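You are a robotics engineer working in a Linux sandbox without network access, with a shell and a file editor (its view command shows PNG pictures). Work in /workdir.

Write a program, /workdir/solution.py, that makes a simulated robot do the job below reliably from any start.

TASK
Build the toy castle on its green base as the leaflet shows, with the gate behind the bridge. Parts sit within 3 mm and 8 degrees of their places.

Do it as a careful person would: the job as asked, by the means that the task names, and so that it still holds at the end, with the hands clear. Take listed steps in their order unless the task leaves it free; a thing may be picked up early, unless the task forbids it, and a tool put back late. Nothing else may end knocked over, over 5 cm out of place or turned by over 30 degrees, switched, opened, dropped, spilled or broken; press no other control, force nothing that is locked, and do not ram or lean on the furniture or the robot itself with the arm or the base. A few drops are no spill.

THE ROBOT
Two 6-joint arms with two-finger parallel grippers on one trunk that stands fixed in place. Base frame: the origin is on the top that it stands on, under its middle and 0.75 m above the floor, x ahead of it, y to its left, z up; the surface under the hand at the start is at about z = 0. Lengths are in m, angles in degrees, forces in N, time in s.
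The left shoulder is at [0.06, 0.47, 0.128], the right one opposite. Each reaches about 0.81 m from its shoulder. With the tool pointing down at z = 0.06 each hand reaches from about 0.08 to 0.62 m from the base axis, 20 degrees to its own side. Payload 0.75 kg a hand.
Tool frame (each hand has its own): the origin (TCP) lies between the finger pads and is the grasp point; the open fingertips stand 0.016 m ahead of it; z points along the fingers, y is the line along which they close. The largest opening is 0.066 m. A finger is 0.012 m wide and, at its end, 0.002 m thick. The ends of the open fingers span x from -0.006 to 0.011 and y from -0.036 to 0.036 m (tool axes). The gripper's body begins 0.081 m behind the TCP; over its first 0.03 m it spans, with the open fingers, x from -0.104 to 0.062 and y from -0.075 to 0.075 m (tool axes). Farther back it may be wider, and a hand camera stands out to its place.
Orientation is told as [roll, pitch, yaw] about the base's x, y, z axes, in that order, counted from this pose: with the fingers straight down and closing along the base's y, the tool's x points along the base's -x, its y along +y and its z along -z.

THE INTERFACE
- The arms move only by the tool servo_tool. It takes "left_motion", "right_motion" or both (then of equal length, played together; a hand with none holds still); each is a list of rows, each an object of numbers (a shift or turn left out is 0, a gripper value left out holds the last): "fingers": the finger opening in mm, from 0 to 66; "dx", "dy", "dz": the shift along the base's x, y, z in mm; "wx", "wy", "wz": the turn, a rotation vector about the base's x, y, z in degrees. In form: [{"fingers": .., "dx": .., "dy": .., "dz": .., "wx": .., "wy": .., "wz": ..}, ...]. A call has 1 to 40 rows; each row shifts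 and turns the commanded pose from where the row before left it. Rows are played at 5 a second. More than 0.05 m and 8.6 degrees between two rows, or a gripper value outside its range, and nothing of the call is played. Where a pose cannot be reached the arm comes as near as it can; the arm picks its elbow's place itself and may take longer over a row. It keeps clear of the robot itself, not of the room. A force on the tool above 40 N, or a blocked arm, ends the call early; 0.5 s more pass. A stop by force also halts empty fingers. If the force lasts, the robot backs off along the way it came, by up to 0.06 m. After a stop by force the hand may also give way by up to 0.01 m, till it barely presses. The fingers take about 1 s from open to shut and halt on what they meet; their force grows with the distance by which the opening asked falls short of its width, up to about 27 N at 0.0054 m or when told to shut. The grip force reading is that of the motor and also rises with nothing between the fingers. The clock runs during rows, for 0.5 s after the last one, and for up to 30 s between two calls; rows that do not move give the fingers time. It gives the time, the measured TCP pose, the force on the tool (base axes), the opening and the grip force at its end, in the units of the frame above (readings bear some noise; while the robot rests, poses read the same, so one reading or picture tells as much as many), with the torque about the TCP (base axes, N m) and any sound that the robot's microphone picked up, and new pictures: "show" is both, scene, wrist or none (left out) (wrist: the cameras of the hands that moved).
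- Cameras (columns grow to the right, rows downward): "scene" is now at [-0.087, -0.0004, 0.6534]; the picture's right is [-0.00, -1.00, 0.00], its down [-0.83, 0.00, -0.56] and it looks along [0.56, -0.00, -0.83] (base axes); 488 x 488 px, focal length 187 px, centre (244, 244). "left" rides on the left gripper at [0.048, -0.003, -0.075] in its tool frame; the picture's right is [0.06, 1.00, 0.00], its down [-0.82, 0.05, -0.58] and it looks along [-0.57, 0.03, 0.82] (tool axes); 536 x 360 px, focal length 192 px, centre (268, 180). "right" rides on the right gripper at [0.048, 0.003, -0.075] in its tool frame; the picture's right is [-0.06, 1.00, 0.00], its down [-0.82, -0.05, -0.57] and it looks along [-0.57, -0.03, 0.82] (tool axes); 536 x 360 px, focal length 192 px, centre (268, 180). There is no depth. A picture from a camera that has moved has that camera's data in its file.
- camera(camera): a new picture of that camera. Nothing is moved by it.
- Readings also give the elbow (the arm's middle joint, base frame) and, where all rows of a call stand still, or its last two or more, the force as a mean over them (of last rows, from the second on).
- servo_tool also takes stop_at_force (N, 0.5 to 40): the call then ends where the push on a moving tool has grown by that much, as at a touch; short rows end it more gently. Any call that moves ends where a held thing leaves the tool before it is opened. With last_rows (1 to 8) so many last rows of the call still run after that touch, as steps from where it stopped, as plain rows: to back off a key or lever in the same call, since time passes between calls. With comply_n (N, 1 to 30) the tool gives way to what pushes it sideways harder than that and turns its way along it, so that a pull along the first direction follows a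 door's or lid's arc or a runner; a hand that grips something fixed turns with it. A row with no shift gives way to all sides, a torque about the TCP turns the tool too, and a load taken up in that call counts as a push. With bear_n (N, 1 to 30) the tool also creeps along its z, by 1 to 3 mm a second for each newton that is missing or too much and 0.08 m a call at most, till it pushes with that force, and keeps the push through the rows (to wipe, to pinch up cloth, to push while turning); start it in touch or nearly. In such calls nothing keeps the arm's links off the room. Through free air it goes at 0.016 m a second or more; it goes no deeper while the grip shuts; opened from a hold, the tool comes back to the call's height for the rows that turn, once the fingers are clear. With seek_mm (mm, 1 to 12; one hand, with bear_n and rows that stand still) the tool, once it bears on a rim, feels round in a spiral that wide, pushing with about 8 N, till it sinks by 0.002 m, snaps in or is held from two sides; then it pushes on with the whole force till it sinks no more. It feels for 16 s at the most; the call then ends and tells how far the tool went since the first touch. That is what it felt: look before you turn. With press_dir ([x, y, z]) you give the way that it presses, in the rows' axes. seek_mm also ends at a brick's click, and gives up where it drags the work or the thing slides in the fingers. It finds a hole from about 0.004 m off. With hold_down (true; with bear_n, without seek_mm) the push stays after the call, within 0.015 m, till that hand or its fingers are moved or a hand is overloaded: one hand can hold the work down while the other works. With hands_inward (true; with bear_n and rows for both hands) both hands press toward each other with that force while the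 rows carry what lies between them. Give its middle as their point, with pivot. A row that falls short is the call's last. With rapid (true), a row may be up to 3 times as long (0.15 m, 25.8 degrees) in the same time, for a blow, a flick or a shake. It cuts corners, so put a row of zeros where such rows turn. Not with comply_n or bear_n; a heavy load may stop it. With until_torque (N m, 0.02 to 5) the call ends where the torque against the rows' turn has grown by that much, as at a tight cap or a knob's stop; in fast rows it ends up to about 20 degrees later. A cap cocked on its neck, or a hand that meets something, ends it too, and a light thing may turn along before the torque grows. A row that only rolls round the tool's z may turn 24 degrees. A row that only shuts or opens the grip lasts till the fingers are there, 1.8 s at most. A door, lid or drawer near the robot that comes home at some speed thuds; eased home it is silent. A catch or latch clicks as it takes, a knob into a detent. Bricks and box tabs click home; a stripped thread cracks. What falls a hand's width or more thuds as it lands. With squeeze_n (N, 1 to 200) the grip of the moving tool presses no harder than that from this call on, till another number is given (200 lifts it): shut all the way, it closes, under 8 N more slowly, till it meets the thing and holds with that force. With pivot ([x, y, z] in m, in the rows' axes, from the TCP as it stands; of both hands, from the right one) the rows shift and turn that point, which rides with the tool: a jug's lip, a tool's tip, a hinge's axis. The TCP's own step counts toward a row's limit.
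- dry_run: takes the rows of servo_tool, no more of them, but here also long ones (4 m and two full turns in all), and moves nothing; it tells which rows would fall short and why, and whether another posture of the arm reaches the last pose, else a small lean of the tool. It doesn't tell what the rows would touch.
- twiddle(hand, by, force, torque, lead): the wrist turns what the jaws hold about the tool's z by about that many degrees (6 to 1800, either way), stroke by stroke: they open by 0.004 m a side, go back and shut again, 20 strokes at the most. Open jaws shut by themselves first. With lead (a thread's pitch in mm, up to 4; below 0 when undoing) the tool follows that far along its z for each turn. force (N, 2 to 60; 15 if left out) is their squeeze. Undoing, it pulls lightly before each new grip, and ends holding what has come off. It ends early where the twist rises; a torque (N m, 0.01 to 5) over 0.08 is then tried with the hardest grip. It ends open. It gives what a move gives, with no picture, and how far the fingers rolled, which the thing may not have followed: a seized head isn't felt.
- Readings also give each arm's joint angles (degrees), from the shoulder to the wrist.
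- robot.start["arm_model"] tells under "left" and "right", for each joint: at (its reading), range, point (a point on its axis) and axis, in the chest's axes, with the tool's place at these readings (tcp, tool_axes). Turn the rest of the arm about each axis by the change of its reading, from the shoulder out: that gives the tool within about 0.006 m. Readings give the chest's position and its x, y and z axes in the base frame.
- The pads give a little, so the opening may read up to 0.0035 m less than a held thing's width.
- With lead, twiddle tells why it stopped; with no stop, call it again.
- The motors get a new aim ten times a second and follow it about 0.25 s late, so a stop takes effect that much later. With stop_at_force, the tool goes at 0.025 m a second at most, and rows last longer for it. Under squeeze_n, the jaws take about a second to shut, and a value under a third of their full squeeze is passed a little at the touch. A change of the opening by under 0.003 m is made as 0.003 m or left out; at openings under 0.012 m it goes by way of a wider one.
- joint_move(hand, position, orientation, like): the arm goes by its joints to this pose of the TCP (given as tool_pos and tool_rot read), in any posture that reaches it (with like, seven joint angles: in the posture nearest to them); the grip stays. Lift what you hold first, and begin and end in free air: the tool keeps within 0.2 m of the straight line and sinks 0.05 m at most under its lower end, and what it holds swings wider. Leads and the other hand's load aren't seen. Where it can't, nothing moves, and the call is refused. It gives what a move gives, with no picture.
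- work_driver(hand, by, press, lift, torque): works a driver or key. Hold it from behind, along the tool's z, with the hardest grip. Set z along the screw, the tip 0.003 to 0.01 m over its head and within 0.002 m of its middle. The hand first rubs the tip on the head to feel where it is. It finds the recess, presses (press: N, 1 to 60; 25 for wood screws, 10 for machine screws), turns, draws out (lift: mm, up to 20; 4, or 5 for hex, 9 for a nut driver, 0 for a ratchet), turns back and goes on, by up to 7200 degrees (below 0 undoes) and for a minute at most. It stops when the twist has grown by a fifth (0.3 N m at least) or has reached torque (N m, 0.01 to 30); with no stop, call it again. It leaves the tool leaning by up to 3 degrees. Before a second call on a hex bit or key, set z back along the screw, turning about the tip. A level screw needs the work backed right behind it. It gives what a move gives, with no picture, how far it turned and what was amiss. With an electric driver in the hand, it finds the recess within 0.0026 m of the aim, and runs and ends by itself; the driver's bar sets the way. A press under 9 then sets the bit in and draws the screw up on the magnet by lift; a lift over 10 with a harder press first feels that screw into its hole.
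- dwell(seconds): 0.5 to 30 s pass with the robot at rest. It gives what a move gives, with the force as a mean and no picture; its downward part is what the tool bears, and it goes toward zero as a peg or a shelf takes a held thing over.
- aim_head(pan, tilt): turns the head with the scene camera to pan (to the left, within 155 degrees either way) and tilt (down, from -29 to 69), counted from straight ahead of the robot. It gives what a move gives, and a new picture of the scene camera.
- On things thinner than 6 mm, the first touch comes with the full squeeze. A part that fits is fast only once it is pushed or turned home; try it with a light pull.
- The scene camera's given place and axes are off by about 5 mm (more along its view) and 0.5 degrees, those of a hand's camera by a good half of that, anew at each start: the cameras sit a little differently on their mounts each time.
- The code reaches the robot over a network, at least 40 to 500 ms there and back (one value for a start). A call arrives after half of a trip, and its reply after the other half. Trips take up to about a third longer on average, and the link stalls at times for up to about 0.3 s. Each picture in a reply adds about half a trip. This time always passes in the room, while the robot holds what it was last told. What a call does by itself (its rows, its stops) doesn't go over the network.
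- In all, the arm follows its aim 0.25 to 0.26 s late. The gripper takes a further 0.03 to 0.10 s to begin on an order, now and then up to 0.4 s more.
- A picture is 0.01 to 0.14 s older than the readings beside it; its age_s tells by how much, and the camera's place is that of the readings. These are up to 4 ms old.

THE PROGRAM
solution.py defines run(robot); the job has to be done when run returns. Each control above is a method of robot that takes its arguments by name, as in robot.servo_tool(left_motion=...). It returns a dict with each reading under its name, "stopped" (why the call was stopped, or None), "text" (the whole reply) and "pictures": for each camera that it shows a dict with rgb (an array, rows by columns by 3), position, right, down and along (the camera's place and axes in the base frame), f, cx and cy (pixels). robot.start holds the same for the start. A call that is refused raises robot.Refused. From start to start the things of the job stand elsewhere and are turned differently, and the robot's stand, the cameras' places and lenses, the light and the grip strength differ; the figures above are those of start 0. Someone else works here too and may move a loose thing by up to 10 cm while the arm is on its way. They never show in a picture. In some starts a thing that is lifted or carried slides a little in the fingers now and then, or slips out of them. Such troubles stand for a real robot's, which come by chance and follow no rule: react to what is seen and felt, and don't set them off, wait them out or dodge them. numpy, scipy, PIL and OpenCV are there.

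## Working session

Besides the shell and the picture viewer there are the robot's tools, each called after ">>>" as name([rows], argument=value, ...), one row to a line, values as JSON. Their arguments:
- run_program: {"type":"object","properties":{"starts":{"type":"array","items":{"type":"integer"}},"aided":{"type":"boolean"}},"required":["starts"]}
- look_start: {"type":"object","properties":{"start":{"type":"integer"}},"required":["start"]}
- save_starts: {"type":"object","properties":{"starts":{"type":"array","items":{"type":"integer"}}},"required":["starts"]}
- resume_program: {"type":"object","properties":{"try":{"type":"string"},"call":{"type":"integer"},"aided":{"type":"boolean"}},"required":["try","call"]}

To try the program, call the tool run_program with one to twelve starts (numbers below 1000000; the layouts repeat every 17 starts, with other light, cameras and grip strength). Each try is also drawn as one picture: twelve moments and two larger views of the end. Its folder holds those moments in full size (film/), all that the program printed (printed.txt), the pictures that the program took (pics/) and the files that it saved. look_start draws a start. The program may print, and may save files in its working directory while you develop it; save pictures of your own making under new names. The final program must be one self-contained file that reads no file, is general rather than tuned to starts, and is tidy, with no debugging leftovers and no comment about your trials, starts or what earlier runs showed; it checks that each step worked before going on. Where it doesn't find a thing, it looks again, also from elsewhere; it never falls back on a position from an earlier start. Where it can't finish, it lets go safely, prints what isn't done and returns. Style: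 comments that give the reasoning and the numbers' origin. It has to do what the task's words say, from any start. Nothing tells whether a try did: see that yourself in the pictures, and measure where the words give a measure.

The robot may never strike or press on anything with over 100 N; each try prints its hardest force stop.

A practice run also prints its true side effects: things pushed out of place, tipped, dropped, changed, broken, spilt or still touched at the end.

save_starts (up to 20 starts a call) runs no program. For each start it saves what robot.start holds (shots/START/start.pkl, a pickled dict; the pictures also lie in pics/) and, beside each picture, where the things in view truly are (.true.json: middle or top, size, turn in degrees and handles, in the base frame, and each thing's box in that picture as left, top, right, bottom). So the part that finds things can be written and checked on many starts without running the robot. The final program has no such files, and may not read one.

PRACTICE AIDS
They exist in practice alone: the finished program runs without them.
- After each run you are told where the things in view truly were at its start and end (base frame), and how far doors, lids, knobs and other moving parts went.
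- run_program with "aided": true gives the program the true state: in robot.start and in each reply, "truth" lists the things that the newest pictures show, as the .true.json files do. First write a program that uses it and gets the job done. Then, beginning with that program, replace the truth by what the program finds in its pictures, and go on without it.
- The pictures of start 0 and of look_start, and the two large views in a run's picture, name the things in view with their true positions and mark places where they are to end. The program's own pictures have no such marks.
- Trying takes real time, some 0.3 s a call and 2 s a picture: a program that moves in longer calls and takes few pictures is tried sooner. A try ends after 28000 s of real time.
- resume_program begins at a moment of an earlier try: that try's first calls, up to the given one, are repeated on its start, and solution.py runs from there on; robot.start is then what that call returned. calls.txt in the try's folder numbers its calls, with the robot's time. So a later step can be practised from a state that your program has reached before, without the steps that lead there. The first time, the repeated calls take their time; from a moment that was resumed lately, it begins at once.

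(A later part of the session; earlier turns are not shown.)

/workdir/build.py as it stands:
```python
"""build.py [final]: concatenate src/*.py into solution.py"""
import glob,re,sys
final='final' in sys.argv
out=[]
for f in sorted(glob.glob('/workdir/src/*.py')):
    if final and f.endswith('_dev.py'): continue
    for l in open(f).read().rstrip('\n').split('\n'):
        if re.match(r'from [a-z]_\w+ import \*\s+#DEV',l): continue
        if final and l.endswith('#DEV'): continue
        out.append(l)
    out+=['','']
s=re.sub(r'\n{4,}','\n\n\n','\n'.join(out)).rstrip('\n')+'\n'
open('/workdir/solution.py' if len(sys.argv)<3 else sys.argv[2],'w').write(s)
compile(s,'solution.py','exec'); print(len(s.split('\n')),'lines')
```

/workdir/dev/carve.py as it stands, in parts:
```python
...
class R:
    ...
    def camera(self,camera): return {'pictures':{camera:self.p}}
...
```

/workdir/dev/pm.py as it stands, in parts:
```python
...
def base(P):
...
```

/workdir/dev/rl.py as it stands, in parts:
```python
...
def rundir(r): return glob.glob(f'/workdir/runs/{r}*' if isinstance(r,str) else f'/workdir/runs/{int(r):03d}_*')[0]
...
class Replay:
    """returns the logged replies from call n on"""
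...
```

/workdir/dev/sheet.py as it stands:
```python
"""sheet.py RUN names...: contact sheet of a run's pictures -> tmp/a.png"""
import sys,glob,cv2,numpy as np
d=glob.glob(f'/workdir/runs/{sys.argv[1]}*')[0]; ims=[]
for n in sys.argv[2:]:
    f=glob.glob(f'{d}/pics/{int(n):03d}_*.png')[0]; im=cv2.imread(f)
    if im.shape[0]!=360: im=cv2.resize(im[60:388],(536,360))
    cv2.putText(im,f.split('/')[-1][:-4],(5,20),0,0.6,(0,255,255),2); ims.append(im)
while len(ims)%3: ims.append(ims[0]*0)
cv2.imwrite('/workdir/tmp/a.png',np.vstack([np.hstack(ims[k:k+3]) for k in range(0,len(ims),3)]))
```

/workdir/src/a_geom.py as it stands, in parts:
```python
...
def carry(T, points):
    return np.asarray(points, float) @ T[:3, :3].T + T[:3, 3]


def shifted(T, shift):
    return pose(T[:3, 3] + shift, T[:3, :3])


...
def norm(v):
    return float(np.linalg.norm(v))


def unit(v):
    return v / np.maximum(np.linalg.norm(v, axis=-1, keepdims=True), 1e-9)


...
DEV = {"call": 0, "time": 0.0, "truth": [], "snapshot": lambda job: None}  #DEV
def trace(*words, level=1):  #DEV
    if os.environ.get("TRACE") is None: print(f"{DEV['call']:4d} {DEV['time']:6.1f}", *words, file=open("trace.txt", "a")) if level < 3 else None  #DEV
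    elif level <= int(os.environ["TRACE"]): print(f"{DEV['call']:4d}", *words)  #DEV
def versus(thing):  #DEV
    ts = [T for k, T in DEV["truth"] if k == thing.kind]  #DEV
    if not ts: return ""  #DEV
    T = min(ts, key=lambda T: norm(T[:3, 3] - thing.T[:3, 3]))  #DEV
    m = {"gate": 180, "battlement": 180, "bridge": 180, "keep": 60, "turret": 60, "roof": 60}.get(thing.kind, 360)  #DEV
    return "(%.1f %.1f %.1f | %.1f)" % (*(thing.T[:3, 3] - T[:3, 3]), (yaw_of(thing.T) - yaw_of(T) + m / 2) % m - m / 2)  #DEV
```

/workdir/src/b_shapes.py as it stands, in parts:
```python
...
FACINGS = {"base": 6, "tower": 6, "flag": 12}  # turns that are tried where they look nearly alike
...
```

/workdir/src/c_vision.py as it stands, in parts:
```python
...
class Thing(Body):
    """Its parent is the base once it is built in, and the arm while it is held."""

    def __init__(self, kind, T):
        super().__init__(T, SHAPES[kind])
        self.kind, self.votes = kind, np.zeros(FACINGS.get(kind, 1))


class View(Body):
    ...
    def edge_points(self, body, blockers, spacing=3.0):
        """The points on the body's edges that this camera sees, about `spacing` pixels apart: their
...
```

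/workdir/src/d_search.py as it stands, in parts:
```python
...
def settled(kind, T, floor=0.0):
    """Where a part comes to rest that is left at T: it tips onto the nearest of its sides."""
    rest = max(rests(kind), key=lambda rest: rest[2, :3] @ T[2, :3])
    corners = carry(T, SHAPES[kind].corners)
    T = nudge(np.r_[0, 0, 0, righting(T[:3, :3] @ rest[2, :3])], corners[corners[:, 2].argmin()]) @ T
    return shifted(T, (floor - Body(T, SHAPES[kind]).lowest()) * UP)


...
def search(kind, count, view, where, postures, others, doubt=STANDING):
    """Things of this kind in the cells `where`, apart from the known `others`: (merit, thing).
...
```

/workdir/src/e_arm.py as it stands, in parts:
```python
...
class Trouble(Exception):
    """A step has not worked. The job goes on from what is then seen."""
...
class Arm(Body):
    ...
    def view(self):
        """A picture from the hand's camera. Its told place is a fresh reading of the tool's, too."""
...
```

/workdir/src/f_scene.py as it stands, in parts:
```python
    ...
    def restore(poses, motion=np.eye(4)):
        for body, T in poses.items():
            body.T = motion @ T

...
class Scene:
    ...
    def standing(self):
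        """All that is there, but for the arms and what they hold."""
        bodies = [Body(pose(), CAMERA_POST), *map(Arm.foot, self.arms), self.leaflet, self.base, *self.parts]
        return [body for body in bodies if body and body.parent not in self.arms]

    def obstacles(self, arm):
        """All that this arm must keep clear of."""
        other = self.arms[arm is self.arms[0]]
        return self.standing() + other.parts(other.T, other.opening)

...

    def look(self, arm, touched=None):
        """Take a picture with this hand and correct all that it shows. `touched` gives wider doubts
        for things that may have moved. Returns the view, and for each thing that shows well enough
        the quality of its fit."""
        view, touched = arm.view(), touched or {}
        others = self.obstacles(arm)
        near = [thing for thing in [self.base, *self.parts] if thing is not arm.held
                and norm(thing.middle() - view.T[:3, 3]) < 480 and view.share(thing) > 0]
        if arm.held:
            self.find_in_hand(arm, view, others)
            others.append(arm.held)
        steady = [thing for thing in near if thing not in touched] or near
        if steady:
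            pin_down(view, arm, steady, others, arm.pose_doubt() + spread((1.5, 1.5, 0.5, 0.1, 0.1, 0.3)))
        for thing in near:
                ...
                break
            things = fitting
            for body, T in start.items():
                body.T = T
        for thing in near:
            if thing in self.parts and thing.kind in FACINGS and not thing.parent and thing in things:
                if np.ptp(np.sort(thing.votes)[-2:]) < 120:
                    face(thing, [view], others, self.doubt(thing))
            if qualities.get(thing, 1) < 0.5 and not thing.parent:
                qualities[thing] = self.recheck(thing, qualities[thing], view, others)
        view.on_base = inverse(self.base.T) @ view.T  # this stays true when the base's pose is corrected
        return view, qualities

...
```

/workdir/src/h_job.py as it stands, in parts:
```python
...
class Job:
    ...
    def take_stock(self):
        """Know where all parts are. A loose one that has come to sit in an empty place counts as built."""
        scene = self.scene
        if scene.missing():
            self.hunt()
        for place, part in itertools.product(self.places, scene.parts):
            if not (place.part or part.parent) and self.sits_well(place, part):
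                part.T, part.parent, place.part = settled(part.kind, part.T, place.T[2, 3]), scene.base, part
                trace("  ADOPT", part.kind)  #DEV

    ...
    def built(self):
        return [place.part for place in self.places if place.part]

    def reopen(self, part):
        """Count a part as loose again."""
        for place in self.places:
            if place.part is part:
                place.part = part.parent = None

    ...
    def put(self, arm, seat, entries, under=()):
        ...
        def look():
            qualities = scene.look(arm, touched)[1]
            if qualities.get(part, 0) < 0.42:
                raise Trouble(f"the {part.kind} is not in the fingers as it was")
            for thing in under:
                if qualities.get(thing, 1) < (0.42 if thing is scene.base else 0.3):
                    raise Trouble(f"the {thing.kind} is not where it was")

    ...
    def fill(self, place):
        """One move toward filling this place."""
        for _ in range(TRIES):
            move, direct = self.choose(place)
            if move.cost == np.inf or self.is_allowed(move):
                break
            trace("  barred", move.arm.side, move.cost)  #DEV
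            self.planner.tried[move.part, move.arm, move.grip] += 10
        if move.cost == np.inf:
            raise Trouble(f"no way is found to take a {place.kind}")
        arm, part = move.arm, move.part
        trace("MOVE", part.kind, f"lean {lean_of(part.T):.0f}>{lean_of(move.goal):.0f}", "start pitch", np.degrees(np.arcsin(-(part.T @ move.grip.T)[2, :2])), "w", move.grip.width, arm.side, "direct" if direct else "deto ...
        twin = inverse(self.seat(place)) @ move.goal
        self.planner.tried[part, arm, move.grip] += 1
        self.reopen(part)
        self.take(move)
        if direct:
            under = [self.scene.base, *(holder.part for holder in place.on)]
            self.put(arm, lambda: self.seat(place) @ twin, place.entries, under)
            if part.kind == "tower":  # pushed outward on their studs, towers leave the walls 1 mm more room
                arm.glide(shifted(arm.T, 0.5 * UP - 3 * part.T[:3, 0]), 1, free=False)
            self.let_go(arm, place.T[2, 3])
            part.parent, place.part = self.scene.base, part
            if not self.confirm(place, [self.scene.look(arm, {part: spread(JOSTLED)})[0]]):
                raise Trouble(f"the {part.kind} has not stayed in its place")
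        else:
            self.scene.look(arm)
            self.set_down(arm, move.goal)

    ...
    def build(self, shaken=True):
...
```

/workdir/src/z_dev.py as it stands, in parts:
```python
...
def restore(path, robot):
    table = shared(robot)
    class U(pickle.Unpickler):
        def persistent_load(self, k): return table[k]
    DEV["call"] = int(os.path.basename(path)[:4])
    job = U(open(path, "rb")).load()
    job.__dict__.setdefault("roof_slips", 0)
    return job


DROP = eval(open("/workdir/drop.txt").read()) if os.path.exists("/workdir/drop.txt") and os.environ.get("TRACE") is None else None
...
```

```bash
cd /workdir && python - <<'E'
import glob,re,collections,numpy as np
rows=[]
for f in sorted(glob.glob('runs/0*/trace.txt')):
    r=f.split('/')[1]
    if r[:3]<'019' or 'TEST DROP' in open(f).read(): continue
    on=False
    for l in open(f):
        if 'MOVE gate' in l: on=True
        if on and ' look ' in l and '*' in l:
            held=re.search(r'(\w+)\*',l).group(1)
            for k,q,n in re.findall(r'(towe|turr|keep):([\d.]+)/(\d+)',l):
                if k=='towe' or held in('roof','flag'): rows.append((held,k,float(q),int(n),r,l.split()[0]))
print(len(rows))
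for k in ('towe','turr','keep'):
  for lo,hi in ((70,150),(150,250),(250,400),(400,3000)):
    q=np.array([x[2] for x in rows if x[1]==k and lo<=x[3]<hi]); print(k,lo,hi,len(q),np.percentile(q,[0,0.3,1,5,50]).round(2) if len(q) else '')
print([x for x in rows if x[2]<0.36 and x[3]>=150][:40])
E
```

```text
2994
towe 70 150 345 [0.24 0.29 0.37 0.54 0.8 ]
towe 150 250 282 [0.36 0.43 0.5  0.57 0.74]
towe 250 400 475 [0.31 0.37 0.54 0.66 0.8 ]
towe 400 3000 1124 [0.12 0.37 0.47 0.7  0.82]
turr 70 150 131 [0.6  0.6  0.61 0.66 0.84]
turr 150 250 102 [0.48 0.49 0.5  0.66 0.84]
turr 250 400 134 [0.52 0.58 0.67 0.72 0.83]
turr 400 3000 164 [0.67 0.67 0.7  0.78 0.88]
keep 70 150 81 [0.81 0.81 0.81 0.84 0.94]
keep 150 250 46 [0.75 0.75 0.75 0.78 0.88]
keep 250 400 27 [0.68 0.68 0.68 0.69 0.78]
keep 400 3000 83 [0.08 0.08 0.1  0.11 0.73]
[('batt', 'towe', 0.31, 316, '023_start20', '357'), ('brid', 'towe', 0.31, 547, '026_start28', '363'), ('brid', 'towe', 0.12, 453, '026_start28', '363'), ('flag', 'keep', 0.1, 473, '026_start28', '488'), ('flag', 'keep', 0.08, 627, '026_start28', '491'), ('flag', 'keep', 0.11, 632, '026_start28', '496'), ('flag', 'keep', 0.1, 650, '026_start28', '498'), ('flag', 'keep', 0.1, 637, '026_start28', '500'), ('flag', 'keep', 0.12, 644, '026_start28', '502'), ('flag', 'keep', 0.11, 645, '026_start28', '506'), ('batt', 'towe', 0.34, 298, '030_start25', '210'), ('brid', 'towe', 0.34, 454, '030_start26', '313'), ('brid', 'towe', 0.35, 512, '030_start26', '313')]
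```

```bash
cd /workdir && cp -r src old/src_ctx10 && python - <<'E'
def sub(p,a,b):
    s=open(p).read(); assert s.count(a)==1,(p,a,s.count(a)); open(p,'w').write(s.replace(a,b))
sub('src/c_vision.py','''    """Its parent is the base once it is built in, and the arm while it is held."""
''','''    """Its parent is the arm while it is held, and the base once it is built in. `home` is then the
    middle of its place, in the base's frame."""
''')
sub('src/c_vision.py','''        self.kind, self.votes = kind, np.zeros(FACINGS.get(kind, 1))
''','''        self.kind, self.votes, self.home = kind, np.zeros(FACINGS.get(kind, 1)), None
''')
sub('src/f_scene.py','''    def look(self, arm, touched=None):
''','''    def rein_in(self, thing, play):
        """The errors of many fits must not add up: a built part stays within this play of its place."""
        if thing.parent is self.base:
            aside = (thing.T[:3, 3] - carry(self.base.T, thing.home)) * [1, 1, 0]
            thing.T = shifted(thing.T, -unit(aside) * max(0, norm(aside) - play))

    def look(self, arm, touched=None):
''')
sub('src/f_scene.py','''        others = self.obstacles(arm)
        near = [thing''','''        for part in self.parts:
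            self.rein_in(part, 1.3)
        others = self.obstacles(arm)
        near = [thing''')
sub('src/f_scene.py','''            if qualities.get(thing, 1) < 0.5 and not thing.parent:
''','''            if qualities.get(thing, 1) < 0.55:  # it may have caught on the wrong edges
                self.rein_in(thing, 0.4)
            if qualities.get(thing, 1) < 0.5 and not thing.parent:
''')
sub('src/h_job.py','''                part.T, part.parent, place.part = settled(part.kind, part.T, place.T[2, 3]), scene.base, part
''','''                part.T = settled(part.kind, part.T, place.T[2, 3])
                self.install(part, place)
''')
sub('src/h_job.py','''    def reopen(self, part):
''','''    def install(self, part, place):
        """Count a part as built."""
        part.parent, part.home, place.part = self.scene.base, place.T[:3, 3], part

    def reopen(self, part):
''')
sub('src/h_job.py','''            part.parent, place.part = self.scene.base, part
''','''            self.install(part, place)
''')
sub('src/h_job.py','''            qualities = scene.look(arm, touched)[1]
            if qualities.get(part, 0) < 0.42:
                raise Trouble(f"the {part.kind} is not in the fingers as it was")
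            for thing in under:
                if qualities.get(thing, 1) < (0.42 if thing is scene.base else 0.3):
''','''            view, qualities = scene.look(arm, touched)
            if qualities.get(part, 0) < 0.42:
                raise Trouble(f"the {part.kind} is not in the fingers as it was")
            for thing in under:  # one that is mostly hidden, and grey against grey, cannot be judged
                in_sight = view.edge_points(thing, [part, *scene.standing()])[3].sum() > 250
                if in_sight and qualities.get(thing, 1) < (0.42 if thing is scene.base else 0.3):
''')
sub('src/z_dev.py','''    return job
''','''    for place in job.places:
        if place.part: place.part.home = place.T[:3, 3]
    return job
''')
E
python build.py; cat > dev/y5.py <<'E'
"""corrupt a tower's belief by some mm, replay the looks of the turret's placement"""
from off import *
import off
from rl import *
r='034_start105'; os.environ['TRACE']='0'
for bad in ((0,0),(4.3,-2.9),(-4,0),(0,4)):
    R=Replay(r,433,461); job=restore(rundir(r)+'/snaps/0433.pkl',R); S=job.scene
    t=job.places[1].part; t.T=shifted(t.T,np.r_[bad,0]); out=[]
    old=Scene.look
    def look(self,arm,*a,**k):
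        v,q=old(self,arm,*a,**k)
        if t in q: out.append(f"{DEV['call']}:{q[t]:.2f}{versus(t)}")
        return v,q
    Scene.look=look
    try: job.build(False)
    except Done as e: out.append(str(e))
    Scene.look=old; print(bad,*out,versus(S.base))
E
ls runs/034_start105/snaps | tr '\n' ' '; python dev/y5.py
```

```text
2374 lines
0054.pkl 0087.pkl 0113.pkl 0138.pkl 0186.pkl 0220.pkl 0267.pkl 0304.pkl 0340.pkl 0375.pkl 0404.pkl 0433.pkl 0461.pkl 0489.pkl 0516.pkl 0549.pkl 0577.pkl 0605.pkl (0, 0) 450:0.81(6.9 -1.3 0.2 | 0.4) 452:0.79(6.9 -1.4 0.2 | 0.6) 457:0.87(7.2 -1.8 0.2 | 2.0) 461:0.89(7.5 -1.7 0.2 | 1.9) end (5.3 -0.7 0.0 | 1.1)
(4.3, -2.9) 450:0.81(6.6 -1.5 0.2 | 0.6) 452:0.79(6.7 -1.5 0.2 | 0.7) diverged at 455: camera vs servo_tool (5.0 -0.7 0.0 | 1.2)
(-4, 0) 450:0.82(6.5 -1.6 0.2 | 0.4) 452:0.79(6.5 -1.6 0.2 | 0.6) 457:0.86(6.8 -2.0 0.2 | 2.1) 461:0.87(7.1 -2.0 0.2 | 1.9) end (4.9 -0.9 0.0 | 1.2)
(0, 4) 450:0.81(6.5 -1.1 0.2 | 0.4) 452:0.80(6.6 -1.2 0.2 | 0.6) 457:0.89(6.9 -1.6 0.2 | 2.0) 461:0.88(7.2 -1.6 0.2 | 1.8) end (5.0 -0.6 0.0 | 1.1)
```

```bash
cd /workdir && sed 's/^r=/Scene.rein_in=lambda *a: None\nr=/' dev/y5.py > dev/y5b.py && python dev/y5b.py
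```

```text
(0, 0) 450:0.81(6.9 -1.3 0.2 | 0.4) 452:0.79(6.9 -1.4 0.2 | 0.6) 457:0.87(7.2 -1.8 0.2 | 2.0) 461:0.89(7.5 -1.7 0.2 | 1.9) end (5.3 -0.7 0.0 | 1.1)
(4.3, -2.9) 450:0.40(10.9 -4.2 0.2 | 0.5) diverged at 452: servo_tool vs camera (5.1 -0.6 0.0 | 1.2)
(-4, 0) 450:0.41(2.6 -1.3 0.2 | 0.5) diverged at 452: servo_tool vs camera (5.1 -0.7 0.0 | 1.2)
(0, 4) 450:0.36(6.6 2.7 0.2 | 0.5) diverged at 452: servo_tool vs camera (5.0 -0.7 0.0 | 1.2)
```

```bash
cd /workdir && grep -v "servo_tool$\|camera$\|dry_run$\|joint_move$" runs/033_start103/calls.txt | head; awk '/joint_move/{printf "%s(%s) ",$1,$2}' runs/033_start103/calls.txt; echo; ls runs/033_start103/pics | grep png | sort -n | tr '\n' ' ' | sed 's/.png//g'
```

```text
1(1.1) 2(2.3) 5(7.0) 8(11.9) 33(67.0) 57(114.9) 148(277.3) 157(293.0) 158(294.2) 162(304.2) 169(316.5) 293(558.3) 361(675.4) 396(746.3) 466(872.9) 467(874.1) 472(883.9) 479(896.4) 486(910.0) 495(922.4) 496(923.5) 499(929.3) 506(941.8) 512(953.4) 599(1111.5) 695(1279.5) 702(1293.0) 709(1306.6) 715(1317.7) 721(1327.4) 722(1328.5) 725(1334.5) 
000_left 000_right 000_scene 011_scene 015_left 019_left 023_left 027_left 031_left 035_left 038_left 047_right 051_right 055_right 058_right 062_right 067_right 070_right 084_left 088_left 094_left 096_left 103_left 108_left 117_left 119_left 125_left 129_left 139_left 144_left 153_left 156_left 162_left 165_left 169_left 171_left 175_left 189_right 197_scene 200_left 208_right 211_right 213_right 216_right 220_right 229_right 232_right 239_right 241_right 246_right 248_right 254_right 262_right 265_right 272_right 274_right 279_right 281_right 283_right 286_right 288_right 293_right 298_right 306_right 308_right 310_right 315_right 321_right 323_right 330_right 333_right 345_left 347_left 351_left 358_left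 360_left 363_left 366_left 368_left 373_left 383_left 387_left 392_left 395_left 402_left 406_left 416_right 419_right 422_right 428_right 431_right 440_right 443_right 454_left 458_left 466_left 468_left 471_left 475_left 483_left 488_left 495_left 497_left 502_left 506_left 515_left 526_scene 529_left 536_right 547_left 553_scene 556_left 562_right 568_left 571_left 574_left 577_left 586_left 589_left 596_left 598_left 602_left 606_left 615_left 619_left 624_left 626_left 630_left 632_left 634_left 639_left 642_left 644_left 648_left 652_left 663_right 667_right 672_right 674_right 677_right 683_right 691_right 695_right 704_right 706_right 709_right 716_right 724_right 727_right 738_right 740_right 744_right 750_right 758_left 765_right 771_left 777_right 779_right 
```

View /workdir/runs/033_start103/film.png

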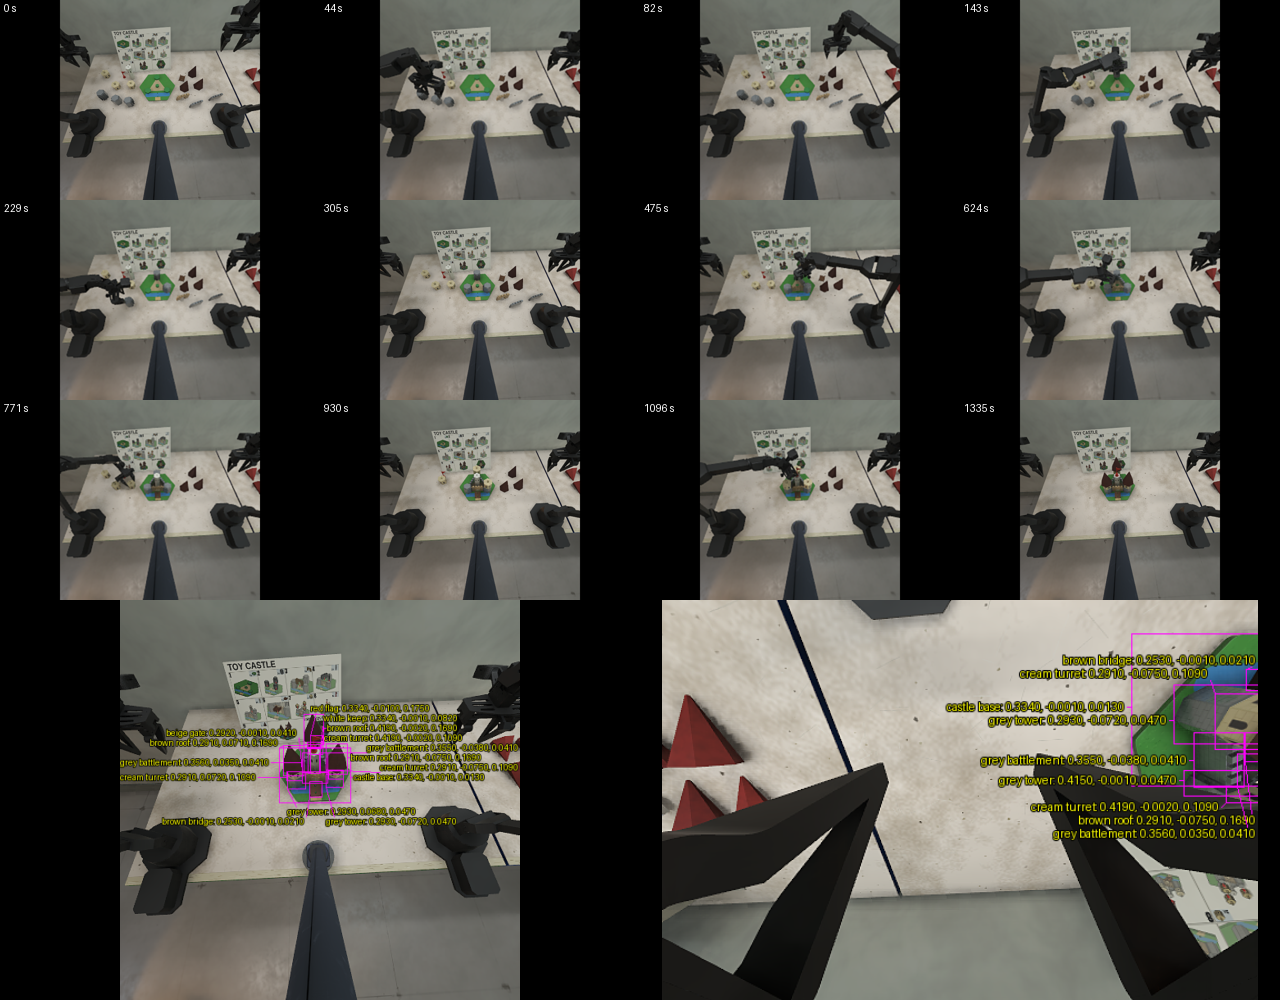

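```bash
cd /workdir && sed -n 452,470p runs/033_start103/calls.txt | tr '\n' ';'; for n in 506 515 547; do cat runs/033_start103/pics/${n}_left.json; echo; done; python dev/sheet.py 033_start103 506 515 526 547 568 571; sed -n '/^def route/,/^class /p;/^def in_the_open/,/^def /p' src/g_plan.py
```

```text
452 846.9 s dry_run;453 849.4 s servo_tool;454 849.9 s camera;455 852.6 s servo_tool;456 853.1 s dry_run;457 853.5 s dry_run;458 854.2 s dry_run;459 863.1 s servo_tool;460 864.7 s servo_tool;461 866.5 s servo_tool;462 866.9 s camera;463 869.1 s servo_tool;464 869.5 s dry_run;465 871.8 s servo_tool;466 872.9 s joint_move;467 874.1 s joint_move;468 874.5 s dry_run;469 877.3 s servo_tool;470 877.7 s dry_run;{"position": [0.1653, -0.0819, 0.2], "right": [-0.0221, 0.9992, -0.033], "down": [0.4016, 0.0391, 0.915], "along": [0.9155, 0.007, -0.4021], "f": 191.7, "cx": 268.0, "cy": 180.0, "age_s": 0.115}
{"position": [0.3863, 0.3954, 0.1634], "right": [0.882, -0.4704, 0.0266], "down": [-0.3284, -0.5733, 0.7506], "along": [-0.3378, -0.6709, -0.6602], "f": 191.7, "cx": 268.0, "cy": 180.0, "age_s": 0.096}
{"position": [0.2988, 0.2446, 0.163], "right": [-0.8702, 0.49, -0.0518], "down": [0.2781, 0.5754, 0.7691], "along": [0.4067, 0.655, -0.637], "f": 191.7, "cx": 268.0, "cy": 180.0, "age_s": 0.121}
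def in_the_open(arm, T, obstacles):
    """The lowest pose straight over this one that is well clear of everything, or else the clearest."""
    best = (-np.inf, T)
    for option in (shifted(T, rise * UP) for rise in range(0, 161, 10)):
        if arm.spare(arm.joints_for(option)) < 2 or best[0] >= MARGIN:
            break
        gap = gaps_at(arm, option, obstacles).min()
        best = (gap, option) if gap > best[0] + 1 else best
    return best[1]


def route(arm, goal, obstacles):
def route(arm, goal, obstacles):
    """A way to the goal by straight lines in the joints, as low as it can be, so that what slips
    does not fall far. Near its ends, where the hand is close to things on purpose, it only has to
    draw away from them."""
    def ways():
        yield []
        middle = arm.truly((arm.q + arm.joints_for(goal)) / 2)
        across = unit(np.cross(goal[:3, 3] - arm.T[:3, 3], UP))
        for rise, swerve in sorted(grid(range(0, 300, 15), span(180, 60)), key=lambda pair: pair[0] + abs(pair[1]) / 3):
            corners = [arm.T, shifted(middle, swerve * across), goal] if swerve else [arm.T, goal]
            yield [raised(arm, T, min(arm.T[2, 3], goal[2, 3]) + rise) for T in corners]
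        for _ in range(200):
            yield [raised(arm, T, chance.uniform(100, 400)) + chance.normal(0, 3 * JOINT_STEPS)
                   for T in (arm.T, middle, goal)]

    def is_clear(q):
        T = arm.truly(q)
        needs = [end_gaps + 0.15 * norm(T[:2, 3] - end[:2, 3]) - 3 for end, end_gaps in ends]
        return (gaps_at(arm, T, obstacles) >= np.minimum(MARGIN, np.minimum(*needs))).all()

    ends, chance = [(T, gaps_at(arm, T, obstacles)) for T in (arm.T, goal)], np.random.default_rng(0)
    for corners in ways():
        if min(map(arm.spare, corners), default=1) > 0:
            qs = [arm.q, *corners, arm.joints_for(goal)]
            path = np.vstack([np.linspace(a, b, int(np.abs((b - a) / JOINT_STEPS).max()) + 2)[1:]
                              for a, b in zip(qs, qs[1:])])
            if all(map(is_clear, chance.permutation(path))):
                return list(map(arm.truly, path))
    raise Trouble(f"the {arm.side} arm finds no clear way")
```

View /workdir/tmp/a.png

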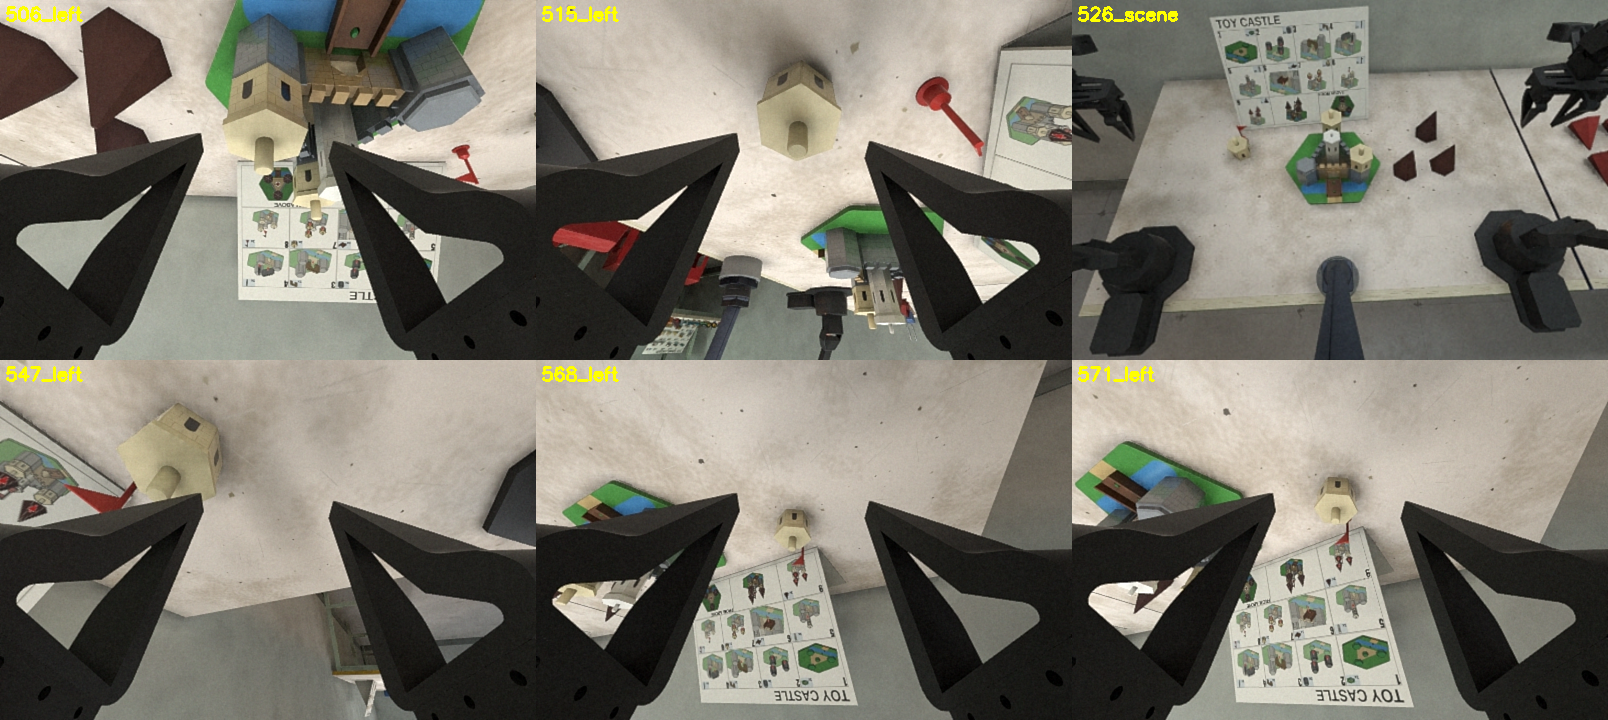

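```bash
cd /workdir && cat > solution.py <<'E'
def run(robot):
    s = robot.start
    for k in s:
        if k.startswith("left") or k == "stopped": print(k, s[k])
    r = robot.camera(camera="left")
    print([(t["name"], t["centre"]) for t in r.get("truth", []) if "turret" in t["name"] or "flag" in t["name"]])
    robot.camera(camera="scene")
    r = robot.dwell(seconds=1)
    print(r["left_ft_force"], r["left_tool_pos"])
E
```

```text
(no output)
```

>>> resume_program(try="033_start103", call=465, aided=true)

```text
start 103: the program ran to its end; ended at 875 s after 3 calls; force stops 1, the hardest at 43 N; side effects: castle storey is still touched; picture: runs/035_start103/film.png
truly, at the start (base frame, m): castle base middle [0.333, 0.0, 0.013], turned -90.0 degrees; grey tower middle [0.194, 0.204, 0.035], turned -106.0 degrees; cream turret middle [0.348, 0.205, 0.035], turned -110.0 degrees; brown roof middle [0.31, -0.217, 0.05], turned -66.0 degrees; grey tower middle [0.215, 0.3, 0.035], turned 36.0 degrees; cream turret middle [0.346, 0.325, 0.035], turned -92.0 degrees; brown roof middle [0.323, -0.332, 0.05], turned -60.0 degrees; grey tower middle [0.26, 0.408, 0.035], turned 176.0 degrees; cream turret middle [0.467, 0.43, 0.035], turned -111.0 degrees; brown roof middle [0.448, -0.309, 0.05], turned -72.0 degrees; beige gate middle [0.218, -0.185, 0.029], turned -76.0 degrees; grey battlement middle [0.157, -0.271, 0.029], turned -72.0 degrees; grey battlement middle [0.205, -0.428, 0.029], turned -74.0 degrees; white keep middle [0.433, 0.207, 0.07], turned -87.0 degrees; red flag middle [0.45, 0.271, 0.035], turned -70.0 degrees; brown bridge middle [0.409, -0.213, 0.009], turned -110.0 degrees
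truly, at the end (base frame, m): castle base middle [0.334, -0.001, 0.013], turned -90.0 degrees; grey tower middle [0.293, 0.069, 0.047], turned -89.0 degrees; cream turret middle [0.419, -0.002, 0.109], turned -90.0 degrees; brown roof middle [0.31, -0.217, 0.05], turned -66.0 degrees; grey tower middle [0.294, -0.072, 0.047], turned 30.0 degrees; cream turret middle [0.401, 0.282, 0.035], turned -91.0 degrees; brown roof middle [0.323, -0.332, 0.05], turned -60.0 degrees; grey tower middle [0.415, -0.001, 0.047], turned 150.0 degrees; cream turret middle [0.292, -0.075, 0.109], turned 150.0 degrees; brown roof middle [0.448, -0.309, 0.05], turned -72.0 degrees; beige gate middle [0.292, -0.001, 0.041], turned -90.0 degrees; grey battlement middle [0.356, -0.038, 0.041], turned -150.0 degrees; grey battlement middle [0.356, 0.036, 0.041], turned -30.0 degrees; white keep middle [0.334, -0.001, 0.082], turned -90.0 degrees; red flag middle [0.45, 0.271, 0.035], turned -70.0 degrees; brown bridge middle [0.253, -0.001, 0.021], turned 90.0 degrees
stopped stopped in row 7 (left hand): the force on the tool passed its limit at 43 N (the readings are from after the stop); the commanded pose is now the measured one
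left_tool_pos [0.3612, 0.3221, 0.0592]
left_tool_rot [7.0, -13.3, -123.4]
left_ft_force [-0.8, -0.7, 5.7]
left_wrist_torque [-0.17, -0.17, 0.05]
left_grip_width 0.0659
left_gripper_force 0.2
left_joint angles [17.5, 3.0, 0.0, 122.0, 18.3, 53.1, -115.9]
left_elbow [0.1321, 0.447, 0.424]
left joints allow a turn about the tool's z of [60.0, -290.0]
[('cream turret', [0.419, -0.002, 0.109]), ('cream turret', [0.401, 0.282, 0.035]), ('cream turret', [0.292, -0.075, 0.109]), ('red flag', [0.45, 0.271, 0.035])]
[0.0, 0.5, 2.5] [0.3614, 0.3222, 0.0593]
```

```bash
cd /workdir && python build.py && ls runs/035_start103/pics runs/035_start103/film && python - <<'E'
import cv2,glob,numpy as np
fs=sorted(glob.glob('runs/035_start103/pics/*.png'))
ims=[cv2.imread(f) for f in fs[-2:]]
sc=[i for i in ims if i.shape[0]==488][0]; l=[i for i in ims if i.shape[0]==360][0]
sc=cv2.resize(sc[120:300,40:308],(1072,720),interpolation=cv2.INTER_CUBIC)
cv2.imwrite('tmp/a.png',np.vstack([cv2.resize(l,(1072,720)),sc]))
E
```

```text
2374 lines
runs/035_start103/film:
00_0s.png
01_39s.png
02_77s.png
03_99s.png
04_152s.png
05_215s.png
06_303s.png
07_427s.png
08_593s.png
09_693s.png
10_812s.png
11_875s.png

runs/035_start103/pics:
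520_left.json
520_left.png
521_scene.json
521_scene.png
```

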